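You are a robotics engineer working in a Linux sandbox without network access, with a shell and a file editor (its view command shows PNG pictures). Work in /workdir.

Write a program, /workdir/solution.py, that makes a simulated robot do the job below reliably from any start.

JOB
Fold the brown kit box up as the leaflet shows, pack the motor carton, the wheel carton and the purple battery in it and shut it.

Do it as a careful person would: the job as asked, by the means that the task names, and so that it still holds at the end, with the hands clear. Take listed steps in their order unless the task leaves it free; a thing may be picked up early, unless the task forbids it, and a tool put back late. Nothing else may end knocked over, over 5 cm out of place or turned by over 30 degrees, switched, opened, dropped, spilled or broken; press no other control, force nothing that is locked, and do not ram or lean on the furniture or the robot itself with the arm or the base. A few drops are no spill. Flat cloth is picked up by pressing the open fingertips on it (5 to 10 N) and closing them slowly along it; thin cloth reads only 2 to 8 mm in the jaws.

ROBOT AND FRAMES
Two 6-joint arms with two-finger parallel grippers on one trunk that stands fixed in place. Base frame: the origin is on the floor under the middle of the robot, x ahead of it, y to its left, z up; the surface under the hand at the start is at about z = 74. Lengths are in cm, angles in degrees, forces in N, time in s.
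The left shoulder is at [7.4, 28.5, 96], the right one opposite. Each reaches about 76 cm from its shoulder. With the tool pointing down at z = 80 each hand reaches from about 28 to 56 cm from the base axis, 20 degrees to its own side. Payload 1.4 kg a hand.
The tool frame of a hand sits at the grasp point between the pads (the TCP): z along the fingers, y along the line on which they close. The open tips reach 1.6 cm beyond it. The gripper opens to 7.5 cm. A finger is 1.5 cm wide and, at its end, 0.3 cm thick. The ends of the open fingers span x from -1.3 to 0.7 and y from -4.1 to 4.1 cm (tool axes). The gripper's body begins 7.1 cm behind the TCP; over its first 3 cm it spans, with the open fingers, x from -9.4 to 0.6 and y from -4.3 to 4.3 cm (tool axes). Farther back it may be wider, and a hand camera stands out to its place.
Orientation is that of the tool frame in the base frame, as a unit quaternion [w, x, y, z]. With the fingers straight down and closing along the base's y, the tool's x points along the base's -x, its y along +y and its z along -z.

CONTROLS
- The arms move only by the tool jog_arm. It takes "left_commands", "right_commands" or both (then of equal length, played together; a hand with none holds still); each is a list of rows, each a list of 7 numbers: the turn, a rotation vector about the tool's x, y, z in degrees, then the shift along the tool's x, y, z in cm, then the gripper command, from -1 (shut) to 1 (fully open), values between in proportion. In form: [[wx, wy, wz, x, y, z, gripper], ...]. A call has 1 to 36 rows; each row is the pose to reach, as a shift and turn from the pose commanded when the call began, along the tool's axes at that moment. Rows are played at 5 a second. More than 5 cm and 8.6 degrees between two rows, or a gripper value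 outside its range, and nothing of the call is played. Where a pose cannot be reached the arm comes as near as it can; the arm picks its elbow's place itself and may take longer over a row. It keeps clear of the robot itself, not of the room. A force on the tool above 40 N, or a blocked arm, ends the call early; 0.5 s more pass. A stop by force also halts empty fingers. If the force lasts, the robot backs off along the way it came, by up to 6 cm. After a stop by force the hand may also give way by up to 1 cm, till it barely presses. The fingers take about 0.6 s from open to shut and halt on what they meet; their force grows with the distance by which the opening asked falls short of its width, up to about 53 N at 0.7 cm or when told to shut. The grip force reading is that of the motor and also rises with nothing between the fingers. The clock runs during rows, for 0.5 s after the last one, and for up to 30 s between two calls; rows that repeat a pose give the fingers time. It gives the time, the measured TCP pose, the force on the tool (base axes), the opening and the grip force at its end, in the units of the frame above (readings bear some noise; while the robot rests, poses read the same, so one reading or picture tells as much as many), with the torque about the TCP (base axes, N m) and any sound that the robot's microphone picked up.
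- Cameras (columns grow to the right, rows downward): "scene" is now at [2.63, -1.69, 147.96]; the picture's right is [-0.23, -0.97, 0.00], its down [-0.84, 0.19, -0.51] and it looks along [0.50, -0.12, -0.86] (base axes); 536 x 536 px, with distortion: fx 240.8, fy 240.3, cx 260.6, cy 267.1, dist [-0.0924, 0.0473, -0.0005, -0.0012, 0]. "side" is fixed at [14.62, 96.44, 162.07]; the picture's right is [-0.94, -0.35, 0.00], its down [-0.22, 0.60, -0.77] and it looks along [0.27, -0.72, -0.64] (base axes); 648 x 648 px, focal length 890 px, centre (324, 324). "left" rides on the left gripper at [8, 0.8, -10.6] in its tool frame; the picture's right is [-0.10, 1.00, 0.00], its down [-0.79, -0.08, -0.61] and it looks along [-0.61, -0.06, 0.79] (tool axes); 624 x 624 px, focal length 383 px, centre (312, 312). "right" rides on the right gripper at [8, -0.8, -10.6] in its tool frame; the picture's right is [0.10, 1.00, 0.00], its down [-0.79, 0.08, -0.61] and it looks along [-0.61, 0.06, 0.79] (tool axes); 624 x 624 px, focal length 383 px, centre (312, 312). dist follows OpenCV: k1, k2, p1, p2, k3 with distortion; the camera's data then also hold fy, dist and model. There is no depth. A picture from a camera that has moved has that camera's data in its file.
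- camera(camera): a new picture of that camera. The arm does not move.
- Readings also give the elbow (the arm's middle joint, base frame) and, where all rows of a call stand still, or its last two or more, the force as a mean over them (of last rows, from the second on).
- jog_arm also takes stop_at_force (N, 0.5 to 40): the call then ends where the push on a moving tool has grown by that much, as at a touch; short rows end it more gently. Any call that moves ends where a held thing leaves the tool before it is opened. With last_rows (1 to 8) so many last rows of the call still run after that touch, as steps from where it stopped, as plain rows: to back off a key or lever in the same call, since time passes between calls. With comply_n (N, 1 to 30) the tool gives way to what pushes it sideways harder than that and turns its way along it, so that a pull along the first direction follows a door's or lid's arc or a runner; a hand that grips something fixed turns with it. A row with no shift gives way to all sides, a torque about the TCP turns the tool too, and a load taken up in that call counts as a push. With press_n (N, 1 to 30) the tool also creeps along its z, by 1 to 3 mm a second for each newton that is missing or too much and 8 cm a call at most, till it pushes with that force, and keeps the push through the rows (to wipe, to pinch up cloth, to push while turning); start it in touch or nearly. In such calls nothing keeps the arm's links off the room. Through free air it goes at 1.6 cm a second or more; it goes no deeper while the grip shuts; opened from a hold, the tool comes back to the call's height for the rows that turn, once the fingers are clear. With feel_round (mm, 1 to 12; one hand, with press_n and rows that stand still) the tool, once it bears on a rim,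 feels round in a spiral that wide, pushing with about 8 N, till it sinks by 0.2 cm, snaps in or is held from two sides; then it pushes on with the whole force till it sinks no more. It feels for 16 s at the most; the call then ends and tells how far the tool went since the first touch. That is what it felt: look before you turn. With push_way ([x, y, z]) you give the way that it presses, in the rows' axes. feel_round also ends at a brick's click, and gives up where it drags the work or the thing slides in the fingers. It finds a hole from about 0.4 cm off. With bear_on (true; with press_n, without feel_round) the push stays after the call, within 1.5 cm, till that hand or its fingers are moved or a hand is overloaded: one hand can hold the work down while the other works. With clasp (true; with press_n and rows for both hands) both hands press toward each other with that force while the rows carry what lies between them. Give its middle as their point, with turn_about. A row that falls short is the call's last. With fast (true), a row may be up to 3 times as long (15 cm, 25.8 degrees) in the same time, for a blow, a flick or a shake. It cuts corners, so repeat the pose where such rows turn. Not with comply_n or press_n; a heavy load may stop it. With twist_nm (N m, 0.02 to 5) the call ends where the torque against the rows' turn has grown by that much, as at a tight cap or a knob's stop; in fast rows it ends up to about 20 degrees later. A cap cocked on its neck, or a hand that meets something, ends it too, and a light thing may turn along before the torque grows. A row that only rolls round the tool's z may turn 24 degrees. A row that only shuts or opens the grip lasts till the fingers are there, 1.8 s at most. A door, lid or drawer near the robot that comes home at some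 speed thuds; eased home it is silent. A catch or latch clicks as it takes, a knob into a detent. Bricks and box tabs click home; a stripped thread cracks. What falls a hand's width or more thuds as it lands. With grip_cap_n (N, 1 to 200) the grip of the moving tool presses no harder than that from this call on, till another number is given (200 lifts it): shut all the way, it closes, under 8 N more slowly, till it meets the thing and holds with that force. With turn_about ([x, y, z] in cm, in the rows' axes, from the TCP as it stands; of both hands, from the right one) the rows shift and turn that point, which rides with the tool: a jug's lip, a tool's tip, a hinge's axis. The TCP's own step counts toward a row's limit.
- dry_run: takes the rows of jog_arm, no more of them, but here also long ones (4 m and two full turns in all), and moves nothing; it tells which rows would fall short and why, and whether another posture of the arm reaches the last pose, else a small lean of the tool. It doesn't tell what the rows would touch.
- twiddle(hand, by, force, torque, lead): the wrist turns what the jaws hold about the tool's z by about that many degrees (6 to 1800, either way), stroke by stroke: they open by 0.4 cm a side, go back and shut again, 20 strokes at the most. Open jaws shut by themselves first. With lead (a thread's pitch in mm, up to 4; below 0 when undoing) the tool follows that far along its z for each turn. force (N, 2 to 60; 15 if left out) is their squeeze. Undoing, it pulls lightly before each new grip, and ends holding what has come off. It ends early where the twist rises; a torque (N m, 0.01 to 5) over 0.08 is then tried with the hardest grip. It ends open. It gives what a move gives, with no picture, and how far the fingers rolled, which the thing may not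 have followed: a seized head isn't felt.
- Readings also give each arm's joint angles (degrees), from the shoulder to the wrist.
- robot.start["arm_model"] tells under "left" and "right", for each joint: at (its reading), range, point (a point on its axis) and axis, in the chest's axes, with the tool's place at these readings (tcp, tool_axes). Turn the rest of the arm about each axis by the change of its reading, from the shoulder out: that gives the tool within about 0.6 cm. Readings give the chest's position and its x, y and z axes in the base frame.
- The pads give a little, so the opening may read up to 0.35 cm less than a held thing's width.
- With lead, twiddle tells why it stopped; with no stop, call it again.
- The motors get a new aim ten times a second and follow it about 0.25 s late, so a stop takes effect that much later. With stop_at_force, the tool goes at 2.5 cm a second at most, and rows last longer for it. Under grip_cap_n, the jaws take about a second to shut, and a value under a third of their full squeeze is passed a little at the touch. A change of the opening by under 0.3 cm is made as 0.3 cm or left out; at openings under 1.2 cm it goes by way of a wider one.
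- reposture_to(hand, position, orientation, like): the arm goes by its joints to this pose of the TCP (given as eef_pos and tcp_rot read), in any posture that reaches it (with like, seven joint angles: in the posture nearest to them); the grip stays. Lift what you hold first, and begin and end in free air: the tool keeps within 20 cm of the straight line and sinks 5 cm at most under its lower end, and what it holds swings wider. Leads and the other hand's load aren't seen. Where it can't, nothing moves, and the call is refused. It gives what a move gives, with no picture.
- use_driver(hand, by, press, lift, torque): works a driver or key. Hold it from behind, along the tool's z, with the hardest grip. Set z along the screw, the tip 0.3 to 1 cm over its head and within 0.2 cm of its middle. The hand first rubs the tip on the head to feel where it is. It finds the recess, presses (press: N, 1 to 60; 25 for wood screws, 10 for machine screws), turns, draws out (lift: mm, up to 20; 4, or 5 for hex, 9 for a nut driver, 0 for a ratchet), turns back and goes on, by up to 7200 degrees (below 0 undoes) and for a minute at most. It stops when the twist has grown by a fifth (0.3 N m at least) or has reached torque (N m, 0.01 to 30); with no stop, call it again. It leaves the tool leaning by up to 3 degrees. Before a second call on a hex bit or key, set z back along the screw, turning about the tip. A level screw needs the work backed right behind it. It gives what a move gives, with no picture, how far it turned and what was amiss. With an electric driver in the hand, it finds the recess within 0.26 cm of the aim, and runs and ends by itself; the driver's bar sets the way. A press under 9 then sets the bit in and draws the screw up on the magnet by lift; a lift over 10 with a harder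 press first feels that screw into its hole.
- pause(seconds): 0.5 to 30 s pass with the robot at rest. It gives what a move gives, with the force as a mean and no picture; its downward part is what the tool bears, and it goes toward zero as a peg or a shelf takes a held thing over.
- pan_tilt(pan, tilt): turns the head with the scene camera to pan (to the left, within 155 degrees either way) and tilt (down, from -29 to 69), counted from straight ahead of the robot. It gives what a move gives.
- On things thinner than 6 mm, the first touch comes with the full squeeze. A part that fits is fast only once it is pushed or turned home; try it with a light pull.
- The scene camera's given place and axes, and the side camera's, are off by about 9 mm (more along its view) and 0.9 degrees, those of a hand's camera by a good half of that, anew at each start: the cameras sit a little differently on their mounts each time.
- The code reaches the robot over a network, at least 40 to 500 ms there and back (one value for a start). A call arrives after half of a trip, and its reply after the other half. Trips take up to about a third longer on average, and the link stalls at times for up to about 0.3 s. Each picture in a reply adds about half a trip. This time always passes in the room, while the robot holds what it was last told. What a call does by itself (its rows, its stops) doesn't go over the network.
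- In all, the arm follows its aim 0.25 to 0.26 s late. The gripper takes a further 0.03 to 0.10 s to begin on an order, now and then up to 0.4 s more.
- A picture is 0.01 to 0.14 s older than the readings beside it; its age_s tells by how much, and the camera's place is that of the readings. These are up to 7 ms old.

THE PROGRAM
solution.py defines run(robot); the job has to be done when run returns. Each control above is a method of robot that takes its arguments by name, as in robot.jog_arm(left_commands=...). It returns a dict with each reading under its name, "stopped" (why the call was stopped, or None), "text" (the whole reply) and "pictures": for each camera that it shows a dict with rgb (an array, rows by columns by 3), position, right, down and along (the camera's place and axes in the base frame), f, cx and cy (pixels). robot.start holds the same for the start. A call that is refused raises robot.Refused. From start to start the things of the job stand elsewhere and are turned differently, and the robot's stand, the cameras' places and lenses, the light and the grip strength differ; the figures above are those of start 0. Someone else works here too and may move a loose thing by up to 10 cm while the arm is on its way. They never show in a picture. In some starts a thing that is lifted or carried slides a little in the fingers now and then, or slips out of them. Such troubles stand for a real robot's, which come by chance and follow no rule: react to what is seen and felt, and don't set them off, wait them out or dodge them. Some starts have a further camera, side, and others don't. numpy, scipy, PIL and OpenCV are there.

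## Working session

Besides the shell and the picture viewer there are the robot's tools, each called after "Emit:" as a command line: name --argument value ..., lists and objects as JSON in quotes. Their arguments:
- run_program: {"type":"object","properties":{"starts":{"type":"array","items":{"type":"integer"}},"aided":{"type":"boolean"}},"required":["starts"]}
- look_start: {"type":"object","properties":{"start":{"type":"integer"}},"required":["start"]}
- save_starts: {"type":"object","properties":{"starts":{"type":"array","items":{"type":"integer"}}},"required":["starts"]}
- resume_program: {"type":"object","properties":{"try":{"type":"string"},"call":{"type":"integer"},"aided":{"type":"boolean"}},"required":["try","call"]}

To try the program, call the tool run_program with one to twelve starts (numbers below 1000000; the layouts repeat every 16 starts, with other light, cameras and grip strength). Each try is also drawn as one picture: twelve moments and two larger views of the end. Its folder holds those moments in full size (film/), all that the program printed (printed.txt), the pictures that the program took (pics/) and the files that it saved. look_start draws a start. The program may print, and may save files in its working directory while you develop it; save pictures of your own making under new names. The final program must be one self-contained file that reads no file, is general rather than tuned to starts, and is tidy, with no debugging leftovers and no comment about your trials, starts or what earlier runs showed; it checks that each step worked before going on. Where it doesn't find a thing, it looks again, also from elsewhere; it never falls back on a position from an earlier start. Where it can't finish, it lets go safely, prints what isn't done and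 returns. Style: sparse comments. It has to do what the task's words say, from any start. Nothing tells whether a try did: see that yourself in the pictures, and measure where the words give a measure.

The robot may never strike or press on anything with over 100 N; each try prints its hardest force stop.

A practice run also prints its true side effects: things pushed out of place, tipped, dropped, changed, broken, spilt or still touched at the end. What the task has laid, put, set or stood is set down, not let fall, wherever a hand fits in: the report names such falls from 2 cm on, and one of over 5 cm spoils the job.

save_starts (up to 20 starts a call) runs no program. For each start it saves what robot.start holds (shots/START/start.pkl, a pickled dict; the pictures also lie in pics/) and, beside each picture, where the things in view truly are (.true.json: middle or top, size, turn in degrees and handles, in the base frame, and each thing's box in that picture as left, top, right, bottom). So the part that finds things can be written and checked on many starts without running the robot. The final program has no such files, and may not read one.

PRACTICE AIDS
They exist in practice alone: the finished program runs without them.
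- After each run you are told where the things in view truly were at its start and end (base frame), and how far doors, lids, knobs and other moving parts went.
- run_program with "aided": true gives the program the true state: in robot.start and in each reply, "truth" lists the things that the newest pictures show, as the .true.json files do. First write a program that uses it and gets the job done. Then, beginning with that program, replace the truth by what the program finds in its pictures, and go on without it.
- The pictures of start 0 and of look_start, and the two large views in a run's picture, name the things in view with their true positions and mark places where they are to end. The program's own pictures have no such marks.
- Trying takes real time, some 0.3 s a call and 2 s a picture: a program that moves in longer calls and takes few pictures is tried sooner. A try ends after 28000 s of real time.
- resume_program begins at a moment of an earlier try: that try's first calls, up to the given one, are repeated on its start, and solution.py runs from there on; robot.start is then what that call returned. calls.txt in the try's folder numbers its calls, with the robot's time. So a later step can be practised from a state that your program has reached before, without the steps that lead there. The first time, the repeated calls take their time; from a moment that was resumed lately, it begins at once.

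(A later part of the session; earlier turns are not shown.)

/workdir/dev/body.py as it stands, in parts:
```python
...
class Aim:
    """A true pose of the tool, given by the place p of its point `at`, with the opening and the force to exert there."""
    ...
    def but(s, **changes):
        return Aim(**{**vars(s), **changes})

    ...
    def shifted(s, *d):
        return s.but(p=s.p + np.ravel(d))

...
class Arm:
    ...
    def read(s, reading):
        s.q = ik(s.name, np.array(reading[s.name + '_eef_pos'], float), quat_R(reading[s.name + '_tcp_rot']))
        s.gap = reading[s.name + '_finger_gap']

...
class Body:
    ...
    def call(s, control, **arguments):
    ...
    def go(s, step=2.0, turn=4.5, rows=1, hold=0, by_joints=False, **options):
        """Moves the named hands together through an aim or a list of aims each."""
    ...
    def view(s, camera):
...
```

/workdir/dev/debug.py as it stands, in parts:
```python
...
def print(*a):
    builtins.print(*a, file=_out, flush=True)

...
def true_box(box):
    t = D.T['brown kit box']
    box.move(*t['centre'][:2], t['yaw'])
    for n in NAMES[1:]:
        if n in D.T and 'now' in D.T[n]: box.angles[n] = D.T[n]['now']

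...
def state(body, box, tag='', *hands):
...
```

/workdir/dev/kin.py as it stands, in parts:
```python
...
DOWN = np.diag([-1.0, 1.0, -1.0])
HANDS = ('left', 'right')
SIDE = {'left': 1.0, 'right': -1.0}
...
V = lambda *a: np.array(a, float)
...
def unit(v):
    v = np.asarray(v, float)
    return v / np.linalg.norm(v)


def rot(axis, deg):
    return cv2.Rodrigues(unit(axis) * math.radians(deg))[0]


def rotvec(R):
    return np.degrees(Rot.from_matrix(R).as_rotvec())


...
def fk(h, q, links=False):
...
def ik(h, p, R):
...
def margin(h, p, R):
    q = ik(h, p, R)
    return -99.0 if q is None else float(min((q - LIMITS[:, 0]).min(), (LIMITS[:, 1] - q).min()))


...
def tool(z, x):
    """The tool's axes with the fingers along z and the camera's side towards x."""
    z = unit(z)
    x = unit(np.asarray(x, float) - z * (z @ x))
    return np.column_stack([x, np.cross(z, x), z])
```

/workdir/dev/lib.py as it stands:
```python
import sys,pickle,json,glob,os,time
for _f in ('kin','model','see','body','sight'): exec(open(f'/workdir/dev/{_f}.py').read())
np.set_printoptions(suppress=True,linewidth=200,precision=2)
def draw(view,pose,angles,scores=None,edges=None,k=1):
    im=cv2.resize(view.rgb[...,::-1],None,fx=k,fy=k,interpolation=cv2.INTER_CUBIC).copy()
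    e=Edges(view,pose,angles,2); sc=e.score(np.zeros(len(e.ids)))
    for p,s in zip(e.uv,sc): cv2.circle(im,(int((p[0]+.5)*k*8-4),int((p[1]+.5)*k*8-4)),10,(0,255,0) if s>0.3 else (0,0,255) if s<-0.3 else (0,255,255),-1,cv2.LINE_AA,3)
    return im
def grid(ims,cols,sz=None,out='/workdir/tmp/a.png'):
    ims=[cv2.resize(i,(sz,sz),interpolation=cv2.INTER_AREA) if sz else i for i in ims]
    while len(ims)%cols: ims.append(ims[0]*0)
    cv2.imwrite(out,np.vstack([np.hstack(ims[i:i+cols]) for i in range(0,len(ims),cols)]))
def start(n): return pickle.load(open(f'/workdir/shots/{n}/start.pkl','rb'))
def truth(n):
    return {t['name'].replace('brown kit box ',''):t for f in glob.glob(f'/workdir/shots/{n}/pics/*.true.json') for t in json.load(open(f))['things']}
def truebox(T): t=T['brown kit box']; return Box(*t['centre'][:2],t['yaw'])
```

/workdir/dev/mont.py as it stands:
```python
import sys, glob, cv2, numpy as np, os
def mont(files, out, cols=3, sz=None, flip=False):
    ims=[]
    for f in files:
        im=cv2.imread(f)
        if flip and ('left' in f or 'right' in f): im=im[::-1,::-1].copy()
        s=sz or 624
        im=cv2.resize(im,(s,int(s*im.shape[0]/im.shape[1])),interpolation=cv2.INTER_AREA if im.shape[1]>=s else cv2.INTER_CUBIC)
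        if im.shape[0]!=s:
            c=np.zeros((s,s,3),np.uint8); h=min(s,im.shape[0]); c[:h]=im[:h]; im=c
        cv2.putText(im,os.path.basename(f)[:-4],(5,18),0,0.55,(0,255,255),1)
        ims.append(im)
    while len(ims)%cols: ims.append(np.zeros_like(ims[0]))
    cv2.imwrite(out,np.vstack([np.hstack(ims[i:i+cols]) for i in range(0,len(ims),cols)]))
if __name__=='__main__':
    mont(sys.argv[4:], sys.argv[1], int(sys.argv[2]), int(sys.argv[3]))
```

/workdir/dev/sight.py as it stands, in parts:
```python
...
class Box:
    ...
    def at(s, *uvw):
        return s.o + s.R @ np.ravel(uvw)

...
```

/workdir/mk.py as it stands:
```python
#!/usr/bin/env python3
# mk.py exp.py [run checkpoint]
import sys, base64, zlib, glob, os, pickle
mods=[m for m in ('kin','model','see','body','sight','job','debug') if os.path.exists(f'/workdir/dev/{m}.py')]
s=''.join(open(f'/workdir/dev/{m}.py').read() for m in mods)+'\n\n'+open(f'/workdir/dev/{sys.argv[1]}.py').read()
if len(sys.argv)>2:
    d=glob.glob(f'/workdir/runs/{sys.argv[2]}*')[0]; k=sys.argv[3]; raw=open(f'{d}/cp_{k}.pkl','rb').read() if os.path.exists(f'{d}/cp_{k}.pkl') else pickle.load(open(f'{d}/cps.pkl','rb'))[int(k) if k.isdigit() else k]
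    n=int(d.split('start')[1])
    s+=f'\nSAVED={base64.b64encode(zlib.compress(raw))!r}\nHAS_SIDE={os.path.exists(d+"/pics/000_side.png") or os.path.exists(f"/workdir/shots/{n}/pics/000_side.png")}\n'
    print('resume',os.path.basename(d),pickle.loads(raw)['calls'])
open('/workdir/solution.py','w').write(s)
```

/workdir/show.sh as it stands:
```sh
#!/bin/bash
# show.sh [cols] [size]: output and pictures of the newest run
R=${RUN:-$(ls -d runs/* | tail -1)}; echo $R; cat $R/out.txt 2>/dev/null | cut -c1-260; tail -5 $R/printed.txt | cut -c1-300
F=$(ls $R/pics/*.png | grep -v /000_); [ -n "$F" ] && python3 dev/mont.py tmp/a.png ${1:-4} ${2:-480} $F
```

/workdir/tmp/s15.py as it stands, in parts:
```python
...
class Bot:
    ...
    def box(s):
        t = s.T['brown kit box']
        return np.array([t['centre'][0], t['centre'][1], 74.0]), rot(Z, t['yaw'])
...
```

Emit:
resume_program --try "024_start3" --call 55 --aided true

```text
start 3: the program ran to its end; ended at 305 s after 56 calls; force stops 0; side effects: kit box is still touched; picture: runs/027_start3/film.png
truly, at the start (base frame, cm): brown kit box middle [38.3, 10.3, 74.1], turned 4.0 degrees; motor carton middle [39.7, -20.1, 75.9], turned 8.0 degrees; brown kit box inside top [38.3, 10.5, 74.3], turned 4.0 degrees; wheel carton middle [40.4, -27.6, 75.6], turned 8.0 degrees; purple battery middle [41.2, -35.0, 75.2], turned 3.0 degrees; brown kit box left front ear middle [27.5, -1.6, 74.1], turned to -0.0 degrees (shut 90.0, open 0.0); brown kit box left side middle [26.8, 9.6, 74.1], turned to 0.0 degrees (shut 90.0, open 0.0); blue parts tray middle [40.4, -27.6, 74.6], turned 6.0 degrees; brown kit box front wall middle [39.0, -0.7, 74.1], turned to -0.0 degrees (shut 90.0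, open 0.0); brown kit box wall top middle [39.1, -3.5, 74.1], turned to -0.0 degrees (shut 90.0, open 0.0); brown kit box inner wall middle [39.3, -6.1, 74.1], turned to 0.0 degrees (shut 90.0, open 0.0); brown kit box left back ear middle [26.1, 20.6, 74.1], turned to 0.0 degrees (shut 90.0, open 0.0); brown kit box back wall middle [37.6, 21.4, 74.1], turned to -0.0 degrees (shut 90.0, open 0.0); brown kit box right front ear middle [50.5, -0.2, 74.1], turned to -0.0 degrees (shut 90.0, open 0.0); brown kit box right side middle [49.8, 11.1, 74.1], turned to 0.0 degrees (shut 90.0, open 0.0); brown kit box left lid wing middle [26.4, 31.6, 74.1], turned to 0.0 degrees (shut 90.0, open 0.0)
truly, at the end (base frame, cm): brown kit box middle [36.8, 11.2, 74.1], turned 8.0 degrees; motor carton middle [39.7, -20.1, 75.9], turned 8.0 degrees; brown kit box inside top [36.7, 11.3, 74.3], turned 8.0 degrees; wheel carton middle [40.4, -27.6, 75.6], turned 8.0 degrees; purple battery middle [41.2, -35.0, 75.2], turned 3.0 degrees; brown kit box left side middle [25.3, 9.5, 74.2], turned to 0.9 degrees (shut 90.0, open 0.0); brown kit box right side middle [47.2, 12.7, 76.1], turned to 53.4 degrees (shut 90.0, open 0.0); brown kit box right back ear middle [45.6, 23.6, 76.1], turned to 0.0 degrees (shut 90.0, open 0.0); brown kit box left front ear middle [27.0, -1.6, 74.2], turned to 0.1 degrees (shut 90.0, open 0.0); brown kit box front wall middle [38.4, 0.2, 74.2], turned to 0.2 degrees (shut 90.0, open 0.0); brown kit box wall top middle [38.8, -2.5, 74.2], turned to -0.0 degrees (shut 90.0, open 0.0); brown kit box left back ear middle [23.7, 20.4, 74.2], turned to 0.2 degrees (shut 90.0, open 0.0); brown kit box back wall middle [35.2, 22.1, 74.1], turned to 0.1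 degrees (shut 90.0, open 0.0); brown kit box inner wall middle [39.2, -5.2, 74.2], turned to -0.0 degrees (shut 90.0, open 0.0); brown kit box right front ear middle [48.9, 1.6, 76.1], turned to 0.0 degrees (shut 90.0, open 0.0); brown kit box right lid wing middle [44.0, 34.4, 74.2], turned to 0.1 degrees (shut 90.0, open 0.0)
truly, parts that move: brown kit box left front ear turns from 90 (shut) to 0 (open) degrees: -0 at the start, -0 to 0.1 on the way, 0.1 at the end; brown kit box left side turns from 90 (shut) to 0 (open) degrees: 0 at the start, 0 to 0.9 on the way, 0.9 at the end; brown kit box front wall turns from 90 (shut) to 0 (open) degrees: -0 at the start, -0 to 0.2 on the way, 0.2 at the end; brown kit box wall top turns from 90 (shut) to 0 (open) degrees: -0 at the start, -0 to -0 on the way, -0 at the end; brown kit box inner wall turns from 90 (shut) to 0 (open) degrees: 0 at the start, 0 to 0 on the way, -0 at the end; brown kit box left back ear turns from 90 (shut) to 0 (open) degrees: 0 at the start, 0 to 0.2 on the way, 0.2 at the end; brown kit box back wall turns from 90 (shut) to 0 (open) degrees: -0 at the start, -0 to 0.2 on the way, 0.1 at the end; brown kit box right front ear turns from 90 (shut) to 0 (open) degrees: -0 at the start, -0 to -0 on the way, 0 at the end
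```

```bash
cd /workdir && ./show.sh 4 480
```

```text
runs/027_start3
[59 170s] hold: box 0.1 0.1 0.1 y0 t0 | RS 21 | r -7.6,-1.2,-0.0 e -0.6,-0.2,-0.3 F -0,-2,-11 g 0.0/36
[62 174s] in: box 0.0 0.0 0.1 y0 t0 | RS 21 | l 13.3,4.0,0.2 e -0.3,0.0,-0.0 F -2,-0,-1 g 7.5/0
[63 176s] a 40: box 0.0 0.1 0.1 y0 t0 | RS 34 | l 12.7,4.0,1.2 e -0.1,0.0,-0.4 F -4,-1,-2 g 7.5/0
[64 178s] a 60: box -0.1 0.1 0.2 y1 t0 | RS 49 | l 11.9,4.2,2.1 e 0.3,0.2,-0.5 F -4,-1,-2 g 7.5/0
[65 179s] released: box -0.1 0.1 0.1 y1 t0 | LS 1 RS 23 | l 13.9,4.0,2.8 e 0.3,0.0,0.2 F -0,-0,-0 g 7.5/0
[66 185s] after 5 s: box -0.1 0.1 0.1 y1 t0 | LS 1 RS 23 | l 13.6,4.1,2.7 e 0.0,0.1,0.1 F 0,-1,-2 g 7.5/0
[69 190s] in: box 0.0 0.0 0.1 y0 t0 | RS 23 LS 1 | l 13.2,3.9,0.2 e -0.3,-0.1,-0.2 F -3,0,1 g 7.5/0
[70 192s] a 40: box -0.1 0.1 0.1 y0 t0 | RS 35 LS 1 | l 12.7,4.0,1.1 e -0.2,-0.0,-0.5 F -4,-0,-0 g 7.5/1
[71 194s] a 60: box -0.2 0.2 0.2 y1 t0 | LS 1 RS 50 | l 11.7,4.2,2.1 e 0.2,0.2,-0.6 F -3,-1,-2 g 7.5/0
[72 195s] a 80: box -0.3 0.2 0.3 y1 t1 | LS 1 RS 63 | l 10.7,4.3,2.9 e 0.7,0.3,-0.3 F -3,-1,-1 g 7.5/0
[73 197s] a 90: box -0.3 0.2 0.1 y1 t0 | LS 1 RS 76 | l 9.8,4.3,3.1 e 0.7,0.3,-0.2 F -4,-1,-1 g 7.5/0
[74 199s] released: box -0.3 0.2 0.1 y1 t0 | LS 1 RS 37 | l 15.3,4.0,3.7 e 0.2,-0.0,0.2 F -0,-0,0 g 7.5/0
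[75 205s] after 5 s: box -0.3 0.2 0.1 y1 t0 | LS 1 RS 37 | l 15.1,4.0,3.7 e -0.0,0.0,0.2 F -0,-0,0 g 7.5/0
[78 210s] in: box 0.0 0.0 0.1 y0 t0 | RS 40 LS 1 | l 12.5,4.1,1.2 e -0.5,0.1,-0.2 F -2,-0,-1 g 7.5/0
[79 212s] a 40: box 0.0 0.0 0.1 y0 t0 | RS 42 LS 1 | l 12.4,4.1,1.3 e -0.4,0.1,-0.3 F -4,-0,0 g 7.5/0
[80 213s] a 60: box 0.0 0.0 0.1 y0 t0 | LS 1 RS 59 | l 11.3,4.1,2.2 e -0.2,0.1,-0.4 F -3,-1,-2 g 7.5/0
[81 215s] a 80: box 0.0 0.0 0.1 y0 t0 | LS 1 RS 74 | l 10.2,4.1,2.8 e 0.2,0.1,-0.4 F -3,-1,-1 g 7.5/0
[82 217s] a 90: box 0.0 0.0 0.1 y1 t0 | LS 1 RS 83 | l 9.5,4.1,2.9 e 0.3,0.1,-0.4 F -3,-1,-1 g 7.5/0
[83 219s] released: box 0.0 0.0 0.1 y1 t0 | LS 1 RS 43 | l 15.3,4.0,3.6 e 0.2,0.0,0.1 F -1,-0,0 g 7.5/0
[84 225s] after 5 s: box 0.0 0.0 0.1 y1 t0 | LS 1 RS 43 | l 15.1,4.1,3.5 e -0.0,0.1,0.0 F -0,-0,0 g 7.5/0
[87 230s] in: box 0.0 0.0 0.1 y0 t0 | LS 1 RS 47 | l 12.1,4.0,1.5 e -0.5,0.0,-0.2 F -3,-0,0 g 7.5/0
[88 231s] a 60: box 0.0 0.0 0.1 y0 t0 | LS 1 RS 62 | l 11.1,4.1,2.3 e -0.4,0.1,-0.4 F -3,-0,-1 g 7.5/0
[89 233s] a 80: box 0.0 0.0 0.1 y0 t0 | LS 1 RS 79 | l 9.8,4.1,2.8 e -0.2,0.1,-0.5 F -3,-0,1 g 7.5/0
[90 234s] a 100: box -0.2 0.1 0.1 y0 t0 | LS 1 RS 87 | l 9.0,4.3,2.9 e 0.4,0.3,-0.4 F -4,-1,0 g 7.5/0
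[91 236s] a 120: box -0.2 0.2 0.1 y1 t0 | LS 1 RS 90 | l 8.8,4.4,2.8 e 1.3,0.4,-0.1 F -4,-1,-1 g 7.5/0
[92 238s] a 130: box -0.2 0.2 0.1 y1 t0 | LS 1 RS 90 | l 8.7,4.4,2.8 e 1.7,0.4,0.2 F -4,-2,-3 g 7.5/0
[94 241s] released: box -0.2 0.2 0.1 y1 t0 | RS 51 LS 1 | l 15.3,3.7,3.7 e 0.2,-0.3,0.2 F 0,0,-1 g 7.5/0
[95 247s] after 5 s: box -0.2 0.2 0.1 y1 t0 | RS 51 LS 1 | l 15.3,3.8,3.7 e 0.1,-0.2,0.2 F 0,0,-1 g 7.5/0
[98 252s] in: box 0.0 0.0 0.1 y0 t0 | LS 1 RS 59 | l 11.3,4.2,2.0 e -0.8,0.2,-0.2 F -2,-0,0 g 7.5/0
[99 254s] a 60: box 0.0 0.0 0.1 y0 t0 | LS 1 RS 66 | l 10.8,4.2,2.3 e -0.7,0.2,-0.4 F -3,-1,-1 g 7.5/0
[100 255s] a 80: box 0.0 0.0 0.1 y0 t0 | LS 1 RS 82 | l 9.6,4.2,2.7 e -0.4,0.2,-0.5 F -2,-1,-2 g 7.5/0
[101 257s] a 100: box 0.0 0.0 0.1 y0 t0 | LS 1 RS 88 | l 9.1,4.3,2.7 e 0.5,0.3,-0.6 F -4,-0,2 g 7.5/0
[102 258s] a 120: box -0.1 0.0 0.1 y0 t0 | LS 1 RS 91 | l 8.8,4.4,2.7 e 1.3,0.4,-0.3 F -4,-1,-1 g 7.5/0
[103 260s] a 140: box -0.1 0.0 0.1 y0 t0 | LS 1 RS 92 | l 8.7,4.4,2.7 e 2.1,0.4,0.4 F -4,-2,-3 g 7.5/0
[104 262s] a 160: box -0.1 0.0 0.1 y0 t0 | LS 1 RS 92 | l 8.7,4.3,2.1 e 2.7,0.3,0.8 F -3,-2,-4 g 7.5/0
[105 263s] a 165: box -0.1 0.0 0.1 y0 t0 | LS 1 RS 93 | l 8.7,4.2,1.9 e 2.8,0.2,0.8 F -3,-2,-5 g 7.5/0
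[107 267s] released: box -0.4 0.2 0.1 y1 t0 | RS 54 LS 1 | l 15.3,3.8,3.6 e 0.1,-0.2,0.1 F -0,0,0 g 7.5/0
[108 273s] after 5 s: box -0.4 0.2 0.1 y1 t0 | RS 54 LS 1 | l 15.1,3.9,3.6 e -0.0,-0.1,0.1 F 0,0,-0 g 7.5/0
[110 305s] after 30 s: box -0.4 0.2 0.1 y1 t0 | LS 1 RS 53 | l 14.8,3.8,7.1 e 0.2,-0.2,0.1 F -0,0,-0 g 7.5/0
```

```bash
cd /workdir && cat > dev/e17.py <<'E'
def exp(body, box):
    def S(a, r, T=0, f=-4, out=0):
        R = box.R @ rot(Y, -f) @ tool(V(0, -0.45, -1), Y)
        c, s = np.cos(np.radians(a)), np.sin(np.radians(a))
        return Aim(box.at(9.15 + r * c + .15 * s + out, 4, r * s - .15 * c + .15), R, 7.5, box.R @ V(-T * s, 0, T * c), V(0, 3.75, 1.6))
    st = lambda t: state(body, box, t, 'left')
    body.view('side')
    for a, T in ((100, 5), (110, 6), (120, 6), (130, 6), (130, 8)):
        body.go(left=S(a, 3.6, T), rows=3); st(f'a {a} T {T}')
    body.view('side')
    body.go(left=[S(110, 3.6, 3), S(90, 3.6), S(90, 3.6, out=3)], rows=3); st('released')
    for a, T in ((90, 2), (110, 4), (130, 6), (145, 7), (160, 7)):
        body.go(left=S(a, 3.6, T), rows=4); st(f'a {a} T {T}')
    body.view('side')
    body.go(left=[S(130, 3.6, 3), S(110, 3.6), S(90, 3.6, out=3)], rows=3); st('released')
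    body.go(right=body.arm['right'].aim.but(F=(0,0,0)).shifted(0, 0, 3)); st('let go')
E
./mk.py e17 027_start3 101 && python3 dev/mock.py 3
cat > tmp/z1.py <<'E'
exec(open('dev/lib.py').read())
log,pics=pickle.load(open('runs/025_start3/log.pkl','rb'))
L=[p['pic']['rgb'] for p in pics if p['cam']=='left']
log,pics=pickle.load(open('runs/022_start3/log.pkl','rb'))
L+=[p['pic']['rgb'] for p in pics if p['cam']=='left']
c=lambda im,x,y:cv2.resize((255*(im[y-50:y+50,x-50:x+50,::-1]/255.)**.55).astype(np.uint8),None,fx=4.5,fy=4.5,interpolation=cv2.INTER_CUBIC)
grid([c(L[1],320,290),c(L[3],220,300),c(L[3],420,280),c(L[4],420,280)],4)
E
python3 tmp/z1.py
```

```text
resume 027_start3 101
mock ok 21
```

Emit:
resume_program --try "027_start3" --call 101 --aided true

```text
start 3: the program ran to its end; ended at 280 s after 16 calls; force stops 0; side effects: none; picture: runs/028_start3/film.png
truly, at the start (base frame, cm): brown kit box middle [38.3, 10.3, 74.1], turned 4.0 degrees; motor carton middle [39.7, -20.1, 75.9], turned 8.0 degrees; brown kit box inside top [38.3, 10.5, 74.3], turned 4.0 degrees; wheel carton middle [40.4, -27.6, 75.6], turned 8.0 degrees; purple battery middle [41.2, -35.0, 75.2], turned 3.0 degrees; brown kit box left front ear middle [27.5, -1.6, 74.1], turned to -0.0 degrees (shut 90.0, open 0.0); brown kit box left side middle [26.8, 9.6, 74.1], turned to 0.0 degrees (shut 90.0, open 0.0); blue parts tray middle [40.4, -27.6, 74.6], turned 6.0 degrees; brown kit box front wall middle [39.0, -0.7, 74.1], turned to -0.0 degrees (shut 90.0, open 0.0); brown kit box wall top middle [39.1, -3.5, 74.1], turned to -0.0 degrees (shut 90.0, open 0.0); brown kit box inner wall middle [39.3, -6.1, 74.1], turned to 0.0 degrees (shut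 90.0, open 0.0); brown kit box left back ear middle [26.1, 20.6, 74.1], turned to 0.0 degrees (shut 90.0, open 0.0); brown kit box back wall middle [37.6, 21.4, 74.1], turned to -0.0 degrees (shut 90.0, open 0.0); brown kit box right front ear middle [50.5, -0.2, 74.1], turned to -0.0 degrees (shut 90.0, open 0.0); brown kit box right side middle [49.8, 11.1, 74.1], turned to 0.0 degrees (shut 90.0, open 0.0); brown kit box left lid wing middle [26.4, 31.6, 74.1], turned to 0.0 degrees (shut 90.0, open 0.0)
truly, at the end (base frame, cm): brown kit box middle [35.6, 10.6, 74.1], turned 11.0 degrees; motor carton middle [39.7, -20.1, 75.9], turned 8.0 degrees; brown kit box inside top [35.5, 10.8, 74.3], turned 11.0 degrees; wheel carton middle [40.4, -27.6, 75.6], turned 8.0 degrees; purple battery middle [41.2, -35.0, 75.2], turned 3.0 degrees; brown kit box right side middle [45.2, 12.4, 76.5], turned to 75.2 degrees (shut 90.0, open 0.0); brown kit box left side middle [24.2, 8.5, 74.2], turned to 0.8 degrees (shut 90.0, open 0.0); brown kit box right back ear middle [43.2, 23.3, 76.5], turned to -1.2 degrees (shut 90.0, open 0.0); brown kit box front wall middle [37.6, -0.3, 74.2], turned to 0.1 degrees (shut 90.0, open 0.0); brown kit box left front ear middle [26.3, -2.6, 74.2], turned to 0.1 degrees (shut 90.0, open 0.0); brown kit box wall top middle [38.1, -3.0, 74.2], turned to -0.0 degrees (shut 90.0, open 0.0); brown kit box back wall middle [33.5, 21.5, 74.1], turned to 0.0 degrees (shut 90.0, open 0.0); brown kit box left back ear middle [22.2, 19.3, 74.2], turned to 0.2 degrees (shut 90.0, open 0.0); brown kit box inner wall middle [38.6, -5.6, 74.2], turned to -0.0 degrees (shut 90.0, open 0.0); brown kit box right front ear middle [47.3, 1.4, 76.5],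 turned to -1.2 degrees (shut 90.0, open 0.0); brown kit box right lid wing middle [41.9, 34.1, 74.2], turned to 0.1 degrees (shut 90.0, open 0.0)
truly, parts that move: brown kit box left front ear turns from 90 (shut) to 0 (open) degrees: -0 at the start, -0 to 0.1 on the way, 0.1 at the end; brown kit box left side turns from 90 (shut) to 0 (open) degrees: 0 at the start, 0 to 0.9 on the way, 0.8 at the end; brown kit box front wall turns from 90 (shut) to 0 (open) degrees: -0 at the start, -0 to 0.2 on the way, 0.1 at the end; brown kit box wall top turns from 90 (shut) to 0 (open) degrees: -0 at the start, -0 to -0 on the way, -0 at the end; brown kit box inner wall turns from 90 (shut) to 0 (open) degrees: 0 at the start, 0 to 0 on the way, -0 at the end; brown kit box left back ear turns from 90 (shut) to 0 (open) degrees: 0 at the start, 0 to 0.2 on the way, 0.2 at the end; brown kit box back wall turns from 90 (shut) to 0 (open) degrees: -0 at the start, -0 to 0.2 on the way, 0 at the end; brown kit box right front ear turns from 90 (shut) to 0 (open) degrees: -0 at the start, -2.8 to -0 on the way, -1.2 at the end
```

View /workdir/tmp/a.png

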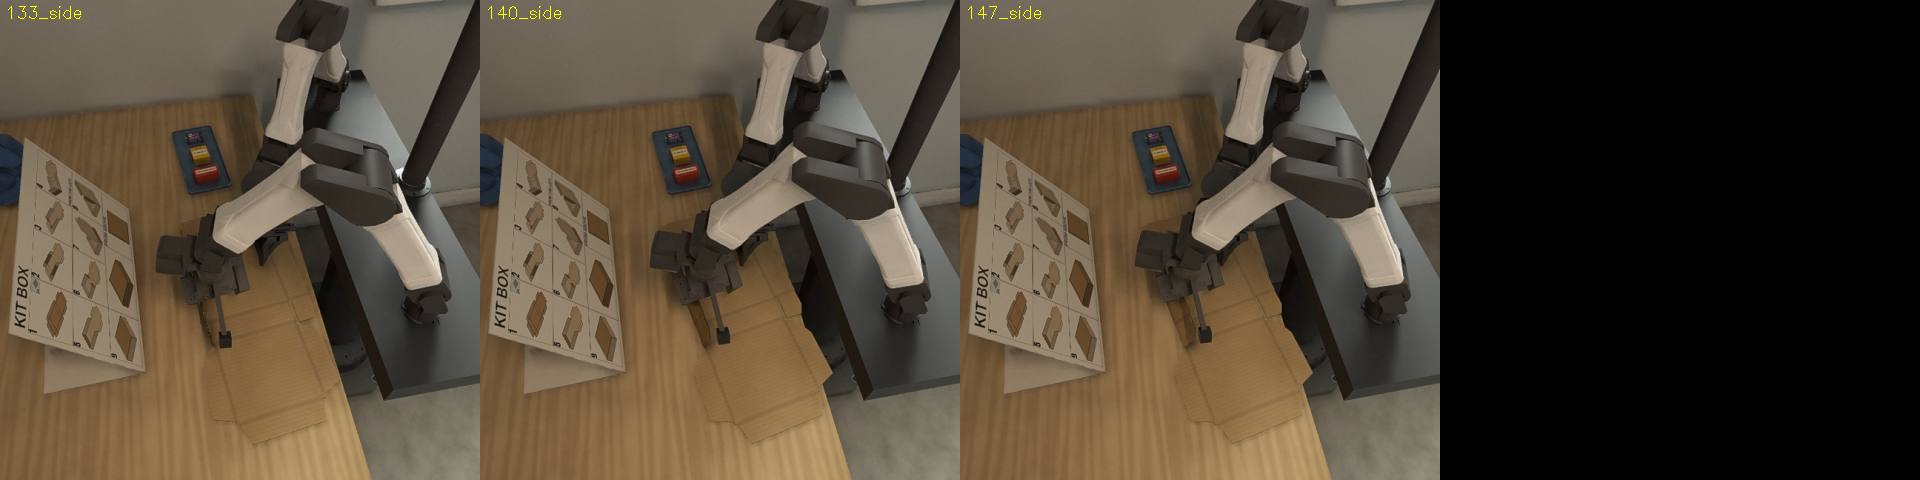

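```bash
cd /workdir && ./show.sh 4 480
```

```text
runs/028_start3
[103 258s] a 100 T 5: box -0.4 0.2 0.1 y2 t0 | LS 1 RS 89 | l 8.5,4.8,2.7 e -0.2,0.8,-1.0 F -6,-1,1 g 7.5/0
[104 260s] a 110 T 6: box -1.1 0.4 0.1 y4 t0 | LS 1 RS 95 | l 7.3,5.2,2.7 e -0.7,1.2,-0.9 F -6,-2,0 g 7.5/0
[105 261s] a 120 T 6: box -1.1 0.4 0.1 y4 t0 | LS 1 RS 97 | l 7.2,5.3,2.7 e -0.3,1.3,-0.7 F -5,-2,-4 g 7.5/0
[106 263s] a 130 T 6: box -1.1 0.4 0.1 y4 t0 | LS 1 RS 100 | l 7.0,5.2,2.6 e 0.1,1.2,-0.4 F -6,-2,-2 g 7.5/1
[107 264s] a 130 T 8: box -1.1 0.4 0.1 y4 t0 | LS 1 RS 114 | l 6.4,5.3,2.5 e -0.6,1.3,-0.5 F -7,-1,-2 g 7.5/0
[109 267s] released: box -1.1 0.4 0.1 y4 t0 | RS 61 LS 1 | l 12.4,3.9,3.7 e 0.1,-0.1,-0.0 F -1,1,2 g 7.5/0
[110 269s] a 90 T 2: box -1.1 0.4 0.1 y4 t0 | RS 79 LS 1 | l 8.7,4.3,3.3 e -0.6,0.3,-0.4 F -1,-1,-1 g 7.5/0
[111 270s] a 110 T 4: box -1.1 0.4 0.1 y4 t0 | RS 94 LS 1 | l 7.4,4.3,3.1 e -0.7,0.3,-0.4 F -4,-0,0 g 7.5/0
[112 272s] a 130 T 6: box -1.2 0.4 0.1 y4 t0 | RS 114 LS 1 | l 6.4,4.2,2.8 e -0.5,0.2,-0.2 F -4,-0,-4 g 7.5/0
[113 274s] a 145 T 7: box -1.2 0.4 0.1 y4 t0 | RS 135 LS 1 RBE -1 RFE -1 | l 5.5,4.2,2.2 e -0.8,0.2,-0.1 F -3,-0,-7 g 7.5/0
[114 275s] a 160 T 7: box -1.2 0.4 0.1 y4 t0 | RS 136 LS 1 RBE -3 RFE -3 | l 5.9,4.2,1.7 e 0.1,0.2,0.2 F -2,-1,-8 g 7.5/0
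[116 278s] released: box -1.2 0.4 0.1 y4 t0 | RS 75 LS 1 RBE -1 RFE -1 | l 12.5,3.9,3.8 e 0.2,-0.1,0.1 F -1,1,3 g 7.5/0
[117 280s] let go: box -1.6 -0.2 0.1 y4 t0 | RS 75 LS 1 RBE -1 RFE -1 | l 12.2,4.0,3.7 e -0.1,-0.0,-0.0 F -1,0,2 g 7.5/0
```

```bash
cd /workdir && cat > dev/e17.py <<'E'
def exp(body, box):
    def S(a, r, T=0, f=-4, out=0):
        R = box.R @ rot(Y, -f) @ tool(V(0, -0.45, -1), Y)
        c, s = np.cos(np.radians(a)), np.sin(np.radians(a))
        return Aim(box.at(9.15 + r * c + .15 * s + out, 4, r * s - .15 * c + .15), R, 7.5, box.R @ V(-T * s, 0, T * c), V(0, 3.75, 1.6))
    st = lambda t: state(body, box, t)
    body.view('side'); true_box(box)
    for a, T, t in ((95, 3.5, 30), (95, 3.5, 90), (120, 4.5, 0), (120, 4.5, 3), (120, 4.5, 10), (120, 4.5, 30), (140, 5, 3), (140, 5, 30)):
        body.go(left=[S(90, 3.6, 2), S(min(a, 110), 3.6, T), S(a, 3.6, T)], rows=3); st(f'a {a} T {T}')
        if t:
            for k in range(0, t, 30): body.call('pause', seconds=min(t, 30))
            st(f'held {t}')
        body.go(left=[S(min(a, 110), 3.6, 2), S(90, 3.6), S(90, 3.6, out=3)], rows=3); st('   released')
E
./mk.py e17 028_start3 104 && python3 dev/mock.py 3
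```

```text
resume 028_start3 104
mock ok 40
```

Emit:
resume_program --try "028_start3" --call 104 --aided true

```text
start 3: the program ran to its end; ended at 505 s after 26 calls; force stops 0; side effects: kit box is still touched; picture: runs/029_start3/film.png
truly, at the start (base frame, cm): brown kit box middle [38.3, 10.3, 74.1], turned 4.0 degrees; motor carton middle [39.7, -20.1, 75.9], turned 8.0 degrees; brown kit box inside top [38.3, 10.5, 74.3], turned 4.0 degrees; wheel carton middle [40.4, -27.6, 75.6], turned 8.0 degrees; purple battery middle [41.2, -35.0, 75.2], turned 3.0 degrees; brown kit box left front ear middle [27.5, -1.6, 74.1], turned to -0.0 degrees (shut 90.0, open 0.0); brown kit box left side middle [26.8, 9.6, 74.1], turned to 0.0 degrees (shut 90.0, open 0.0); blue parts tray middle [40.4, -27.6, 74.6], turned 6.0 degrees; brown kit box front wall middle [39.0, -0.7, 74.1], turned to -0.0 degrees (shut 90.0, open 0.0); brown kit box wall top middle [39.1, -3.5, 74.1], turned to -0.0 degrees (shut 90.0, open 0.0); brown kit box inner wall middle [39.3, -6.1, 74.1], turned to 0.0 degrees (shut 90.0, open 0.0); brown kit box left back ear middle [26.1, 20.6, 74.1], turned to 0.0 degrees (shut 90.0, open 0.0); brown kit box back wall middle [37.6, 21.4, 74.1], turned to -0.0 degrees (shut 90.0, open 0.0); brown kit box right front ear middle [50.5, -0.2, 74.1], turned to -0.0 degrees (shut 90.0, open 0.0); brown kit box right side middle [49.8, 11.1, 74.1], turned to 0.0 degrees (shut 90.0, open 0.0); brown kit box left lid wing middle [26.4, 31.6, 74.1], turned to 0.0 degrees (shut 90.0, open 0.0)
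truly, at the end (base frame, cm): brown kit box middle [35.2, 11.4, 74.1], turned 14.0 degrees; motor carton middle [39.7, -20.1, 75.9], turned 8.0 degrees; brown kit box inside top [35.1, 11.6, 74.3], turned 14.0 degrees; wheel carton middle [40.4, -27.6, 75.6], turned 8.0 degrees; purple battery middle [41.2, -35.0, 75.2], turned 3.0 degrees; brown kit box right side middle [45.0, 13.8, 76.4], turned to 67.4 degrees (shut 90.0, open 0.0); brown kit box left side middle [24.0, 8.6, 74.2], turned to 0.6 degrees (shut 90.0, open 0.0); brown kit box right back ear middle [42.3, 24.5, 76.4], turned to 0.0 degrees (shut 90.0, open 0.0); brown kit box front wall middle [37.8, 0.6, 74.2], turned to 0.1 degrees (shut 90.0, open 0.0); brown kit box left front ear middle [26.7, -2.3, 74.2], turned to 0.0 degrees (shut 90.0, open 0.0); brown kit box wall top middle [38.5, -2.0, 74.2], turned to -0.0 degrees (shut 90.0, open 0.0); brown kit box back wall middle [32.5, 22.2, 74.1], turned to 0.0 degrees (shut 90.0, open 0.0); brown kit box left back ear middle [21.3, 19.3, 74.2], turned to 0.1 degrees (shut 90.0, open 0.0); brown kit box inner wall middle [39.1, -4.6, 74.2], turned to -0.0 degrees (shut 90.0, open 0.0); brown kit box right front ear middle [47.7, 2.9, 76.4], turned to 0.0 degrees (shut 90.0, open 0.0); brown kit box right lid wing middle [40.2, 35.2, 74.2], turned to 0.0 degrees (shut 90.0, open 0.0)
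truly, parts that move: brown kit box left front ear turns from 90 (shut) to 0 (open) degrees: -0 at the start, -0 to 0.1 on the way, 0 at the end; brown kit box left side turns from 90 (shut) to 0 (open) degrees: 0 at the start, 0 to 0.8 on the way, 0.6 at the end; brown kit box front wall turns from 90 (shut) to 0 (open) degrees: -0 at the start, -0 to 0.2 on the way, 0.1 at the end; brown kit box wall top turns from 90 (shut) to 0 (open) degrees: -0 at the start, -0 to -0 on the way, -0 at the end; brown kit box inner wall turns from 90 (shut) to 0 (open) degrees: 0 at the start, 0 to 0 on the way, -0 at the end; brown kit box left back ear turns from 90 (shut) to 0 (open) degrees: 0 at the start, 0 to 0.2 on the way, 0.1 at the end; brown kit box back wall turns from 90 (shut) to 0 (open) degrees: -0 at the start, -0 to 0.1 on the way, 0 at the end; brown kit box right front ear turns from 90 (shut) to 0 (open) degrees: -0 at the start, -0 to -0 on the way, 0 at the end
```

```bash
cd /workdir && ./show.sh 4 480
```

```text
runs/029_start3
[106 263s] a 95 T 3.5: box -0.3 0.2 0.1 y1 t0 | RS 89 LS 1
[107 294s] held 30: box -0.5 0.3 0.1 y2 t0 | RS 89 LS 1
[108 296s]    released: box -0.5 0.3 0.1 y2 t0 | RS 53 LS 1
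[109 299s] a 95 T 3.5: box -0.5 0.3 0.1 y2 t0 | RS 83 LS 1
[112 391s] held 90: box -0.7 0.2 0.1 y2 t0 | RS 86 LS 1
[113 394s]    released: box -0.7 0.2 0.1 y2 t0 | RS 53 LS 1
[114 396s] a 120 T 4.5: box -0.7 0.2 0.1 y2 t0 | RS 96 LS 1
[115 399s]    released: box -0.7 0.2 0.1 y2 t0 | RS 54 LS 1
[116 402s] a 120 T 4.5: box -0.7 0.2 0.1 y2 t0 | RS 96 LS 1
[117 405s] held 3: box -0.7 0.2 0.1 y2 t0 | RS 97 LS 1
[118 408s]    released: box -0.7 0.2 0.1 y2 t0 | RS 56 LS 1
[119 411s] a 120 T 4.5: box -0.7 0.2 0.1 y2 t0 | RS 97 LS 1
[120 421s] held 10: box -0.7 0.2 0.1 y2 t0 | RS 97 LS 1
[121 424s]    released: box -0.7 0.2 0.1 y2 t0 | RS 57 LS 1
[122 427s] a 120 T 4.5: box -0.8 0.3 0.1 y2 t0 | RS 97 LS 1
[123 457s] held 30: box -0.8 0.3 0.1 y3 t0 | RS 97 LS 1
[124 460s]    released: box -0.9 0.3 0.1 y3 t0 | RS 57 LS 1
[125 462s] a 140 T 5: box -0.9 0.3 0.1 y3 t0 | RS 106 LS 1
[126 466s] held 3: box -0.9 0.3 0.1 y3 t0 | RS 106 LS 1
[127 469s]    released: box -0.9 0.3 0.1 y3 t0 | RS 61 LS 1
[128 471s] a 140 T 5: box -0.9 0.3 0.1 y3 t0 | RS 114 LS 1
[129 502s] held 30: box -0.9 0.3 0.1 y3 t0 | RS 114 LS 1
[130 505s]    released: box -0.9 0.3 0.1 y3 t0 | RS 67 LS 1
```

```bash
cd /workdir && cat > dev/e18.py <<'E'
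def exp(body, box):
    rng = np.random.default_rng(1)
    robot = body.robot
    def row(h, p, R, g):
        p0, R0 = fk(h, body.arm[h].sent)
        return [*rotvec(R0.T @ R).tolist(), *(R0.T @ (p - p0)).tolist(), g]
    def sample(h, lo, hi):
        while True:
            p = rng.uniform(lo, hi)
            z = unit(V(rng.uniform(-1, 1), rng.uniform(-1.5, 0.7) * SIDE[h], -rng.uniform(0.3, 1.2)))
            R = tool(z, rng.normal(size=3))
            if margin(h, p, R) > 5: return p, R
    def joint_path(h, q0, q1, n):
        return [fk(h, q0 + (q1 - q0) * t) for t in np.linspace(0, 1, n + 1)[1:]]
    data = []
    t0 = time.time()
    for k in range(500):
        kind = 'one' if k % 5 < 2 else 'two'
        hs = [HANDS[k % 2]] if kind == 'one' else HANDS
        g = float(rng.choice([-1, 1]))
        paths = {}
        for h in hs:
            s = SIDE[h]
            if kind == 'one': p, R = sample(h, (17, 8 * s - 25, 72), (32, 8 * s + 25, 84))
            else: p, R = sample(h, (30, 8 + 2 * s - 7, 74), (50, 8 + 2 * s + 7, 86))
            q = ik(h, p, R)
            if kind == 'one':
                far = ik(h, p + V(9, 0, 6), R)
                if far is None or margin(h, p + V(9, 0, 6), R) < 3: far = ik(h, V(35, 20 * s, 90), DOWN)
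            else: far = q - V(28, 0, 0, 0, 0, 0)
            paths[h] = joint_path(h, body.arm[h].sent, far, 8) + joint_path(h, far, q, 20)
        try:
            r = robot.dry_run(**{h + '_commands': [row(h, p, R, g) for p, R in P] for h, P in paths.items()})
            text = r['text']
        except robot.Refused as e:
            text = 'REFUSED ' + str(e)
        data.append((kind, g, paths, text))
        if k < 6: print(kind, text[:900])
    pickle.dump(data, open('dry.pkl', 'wb'))
    print(time.time() - t0)
E
./mk.py e18 020_start3 cal
```

```text
resume 020_start3 29
```

Emit:
resume_program --try "020_start3" --call 29

```text
start 3: the program ran to its end; ended at 226 s after 500 calls; force stops 0; side effects: none; picture: runs/030_start3/film.png
truly, at the start (base frame, cm): brown kit box middle [38.3, 10.3, 74.1], turned 4.0 degrees; motor carton middle [39.7, -20.1, 75.9], turned 8.0 degrees; brown kit box inside top [38.3, 10.5, 74.3], turned 4.0 degrees; wheel carton middle [40.4, -27.6, 75.6], turned 8.0 degrees; purple battery middle [41.2, -35.0, 75.2], turned 3.0 degrees; brown kit box left front ear middle [27.5, -1.6, 74.1], turned to -0.0 degrees (shut 90.0, open 0.0); brown kit box left side middle [26.8, 9.6, 74.1], turned to 0.0 degrees (shut 90.0, open 0.0); blue parts tray middle [40.4, -27.6, 74.6], turned 6.0 degrees; brown kit box front wall middle [39.0, -0.7, 74.1], turned to -0.0 degrees (shut 90.0, open 0.0); brown kit box wall top middle [39.1, -3.5, 74.1], turned to -0.0 degrees (shut 90.0, open 0.0); brown kit box inner wall middle [39.3, -6.1, 74.1], turned to 0.0 degrees (shut 90.0, open 0.0); brown kit box left back ear middle [26.1, 20.6, 74.1], turned to 0.0 degrees (shut 90.0, open 0.0); brown kit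 box back wall middle [37.6, 21.4, 74.1], turned to -0.0 degrees (shut 90.0, open 0.0); brown kit box right front ear middle [50.5, -0.2, 74.1], turned to -0.0 degrees (shut 90.0, open 0.0); brown kit box right side middle [49.8, 11.1, 74.1], turned to 0.0 degrees (shut 90.0, open 0.0); brown kit box left lid wing middle [26.4, 31.6, 74.1], turned to 0.0 degrees (shut 90.0, open 0.0)
truly, at the end (base frame, cm): brown kit box middle [38.3, 10.3, 74.1], turned 4.0 degrees; motor carton middle [39.7, -20.1, 75.9], turned 8.0 degrees; brown kit box inside top [38.3, 10.5, 74.3], turned 4.0 degrees; wheel carton middle [40.4, -27.6, 75.6], turned 8.0 degrees; purple battery middle [41.2, -35.0, 75.2], turned 3.0 degrees; brown kit box lid flap middle [36.3, 42.0, 74.1], turned to 0.0 degrees (shut 90.0, open 0.0); brown kit box left lid wing middle [26.4, 31.6, 74.1], turned to 0.0 degrees (shut 90.0, open 0.0); brown kit box lid middle [37.0, 31.9, 74.1], turned to 0.0 degrees (shut 90.0, open 0.0); blue parts tray middle [40.4, -27.6, 74.6], turned 6.0 degrees; brown kit box left back ear middle [26.1, 20.6, 74.1], turned to 0.0 degrees (shut 90.0, open 0.0); brown kit box right lid wing middle [47.5, 32.9, 74.1], turned to 0.0 degrees (shut 90.0, open 0.0); brown kit box back wall middle [37.6, 21.4, 74.1], turned to -0.0 degrees (shut 90.0, open 0.0); brown kit box right back ear middle [49.1, 22.1, 74.1], turned to 0.0 degrees (shut 90.0, open 0.0); brown kit box left side middle [26.8, 9.6, 74.1], turned to 0.0 degrees (shut 90.0, open 0.0); brown kit box inner wall middle [39.3, -6.1, 74.1], turned to 0.0 degrees (shut 90.0, open 0.0)
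truly, parts that move: brown kit box left front ear turns from 90 (shut) to 0 (open) degrees: -0 at the start, -0 to -0 on the way, -0 at the end; brown kit box left side turns from 90 (shut) to 0 (open) degrees: 0 at the start, 0 to 0 on the way, 0 at the end; brown kit box front wall turns from 90 (shut) to 0 (open) degrees: -0 at the start, -0 to -0 on the way, -0 at the end; brown kit box wall top turns from 90 (shut) to 0 (open) degrees: -0 at the start, -0 to -0 on the way, -0 at the end; brown kit box inner wall turns from 90 (shut) to 0 (open) degrees: 0 at the start, 0 to 0 on the way, 0 at the end; brown kit box left back ear turns from 90 (shut) to 0 (open) degrees: 0 at the start, 0 to 0 on the way, 0 at the end; brown kit box back wall turns from 90 (shut) to 0 (open) degrees: -0 at the start, -0 to -0 on the way, -0 at the end; brown kit box right front ear turns from 90 (shut) to 0 (open) degrees: -0 at the start, -0 to -0 on the way, -0 at the end
```

```bash
cd /workdir && cat $(ls -d runs/* | tail -1)/out.txt | cut -c1-900
```

```text
one every row is in reach
one every row is in reach
two left hand would fall short: row 26, 27, 28 (row 26: the arm would meet the other arm; short by 0.8 cm and 1.0 degrees; another posture of the arm reaches the last pose)
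right hand would fall short: row 27, 28 (row 27: the arm would meet the other arm; short by 0.9 cm and 1.0 degrees; another posture of the arm reaches the last pose)
two every row is in reach
two left hand would fall short: row 22, 23 (row 22: the arm would meet the other arm; short by 0.8 cm and 1.0 degrees; another posture of the arm reaches the last pose)
right hand would fall short: row 21, 22 (row 21: the arm would meet the other arm; short by 0.9 cm and 1.0 degrees; another posture of the arm reaches the last pose)
one every row is in reach
117.87233138084412
```

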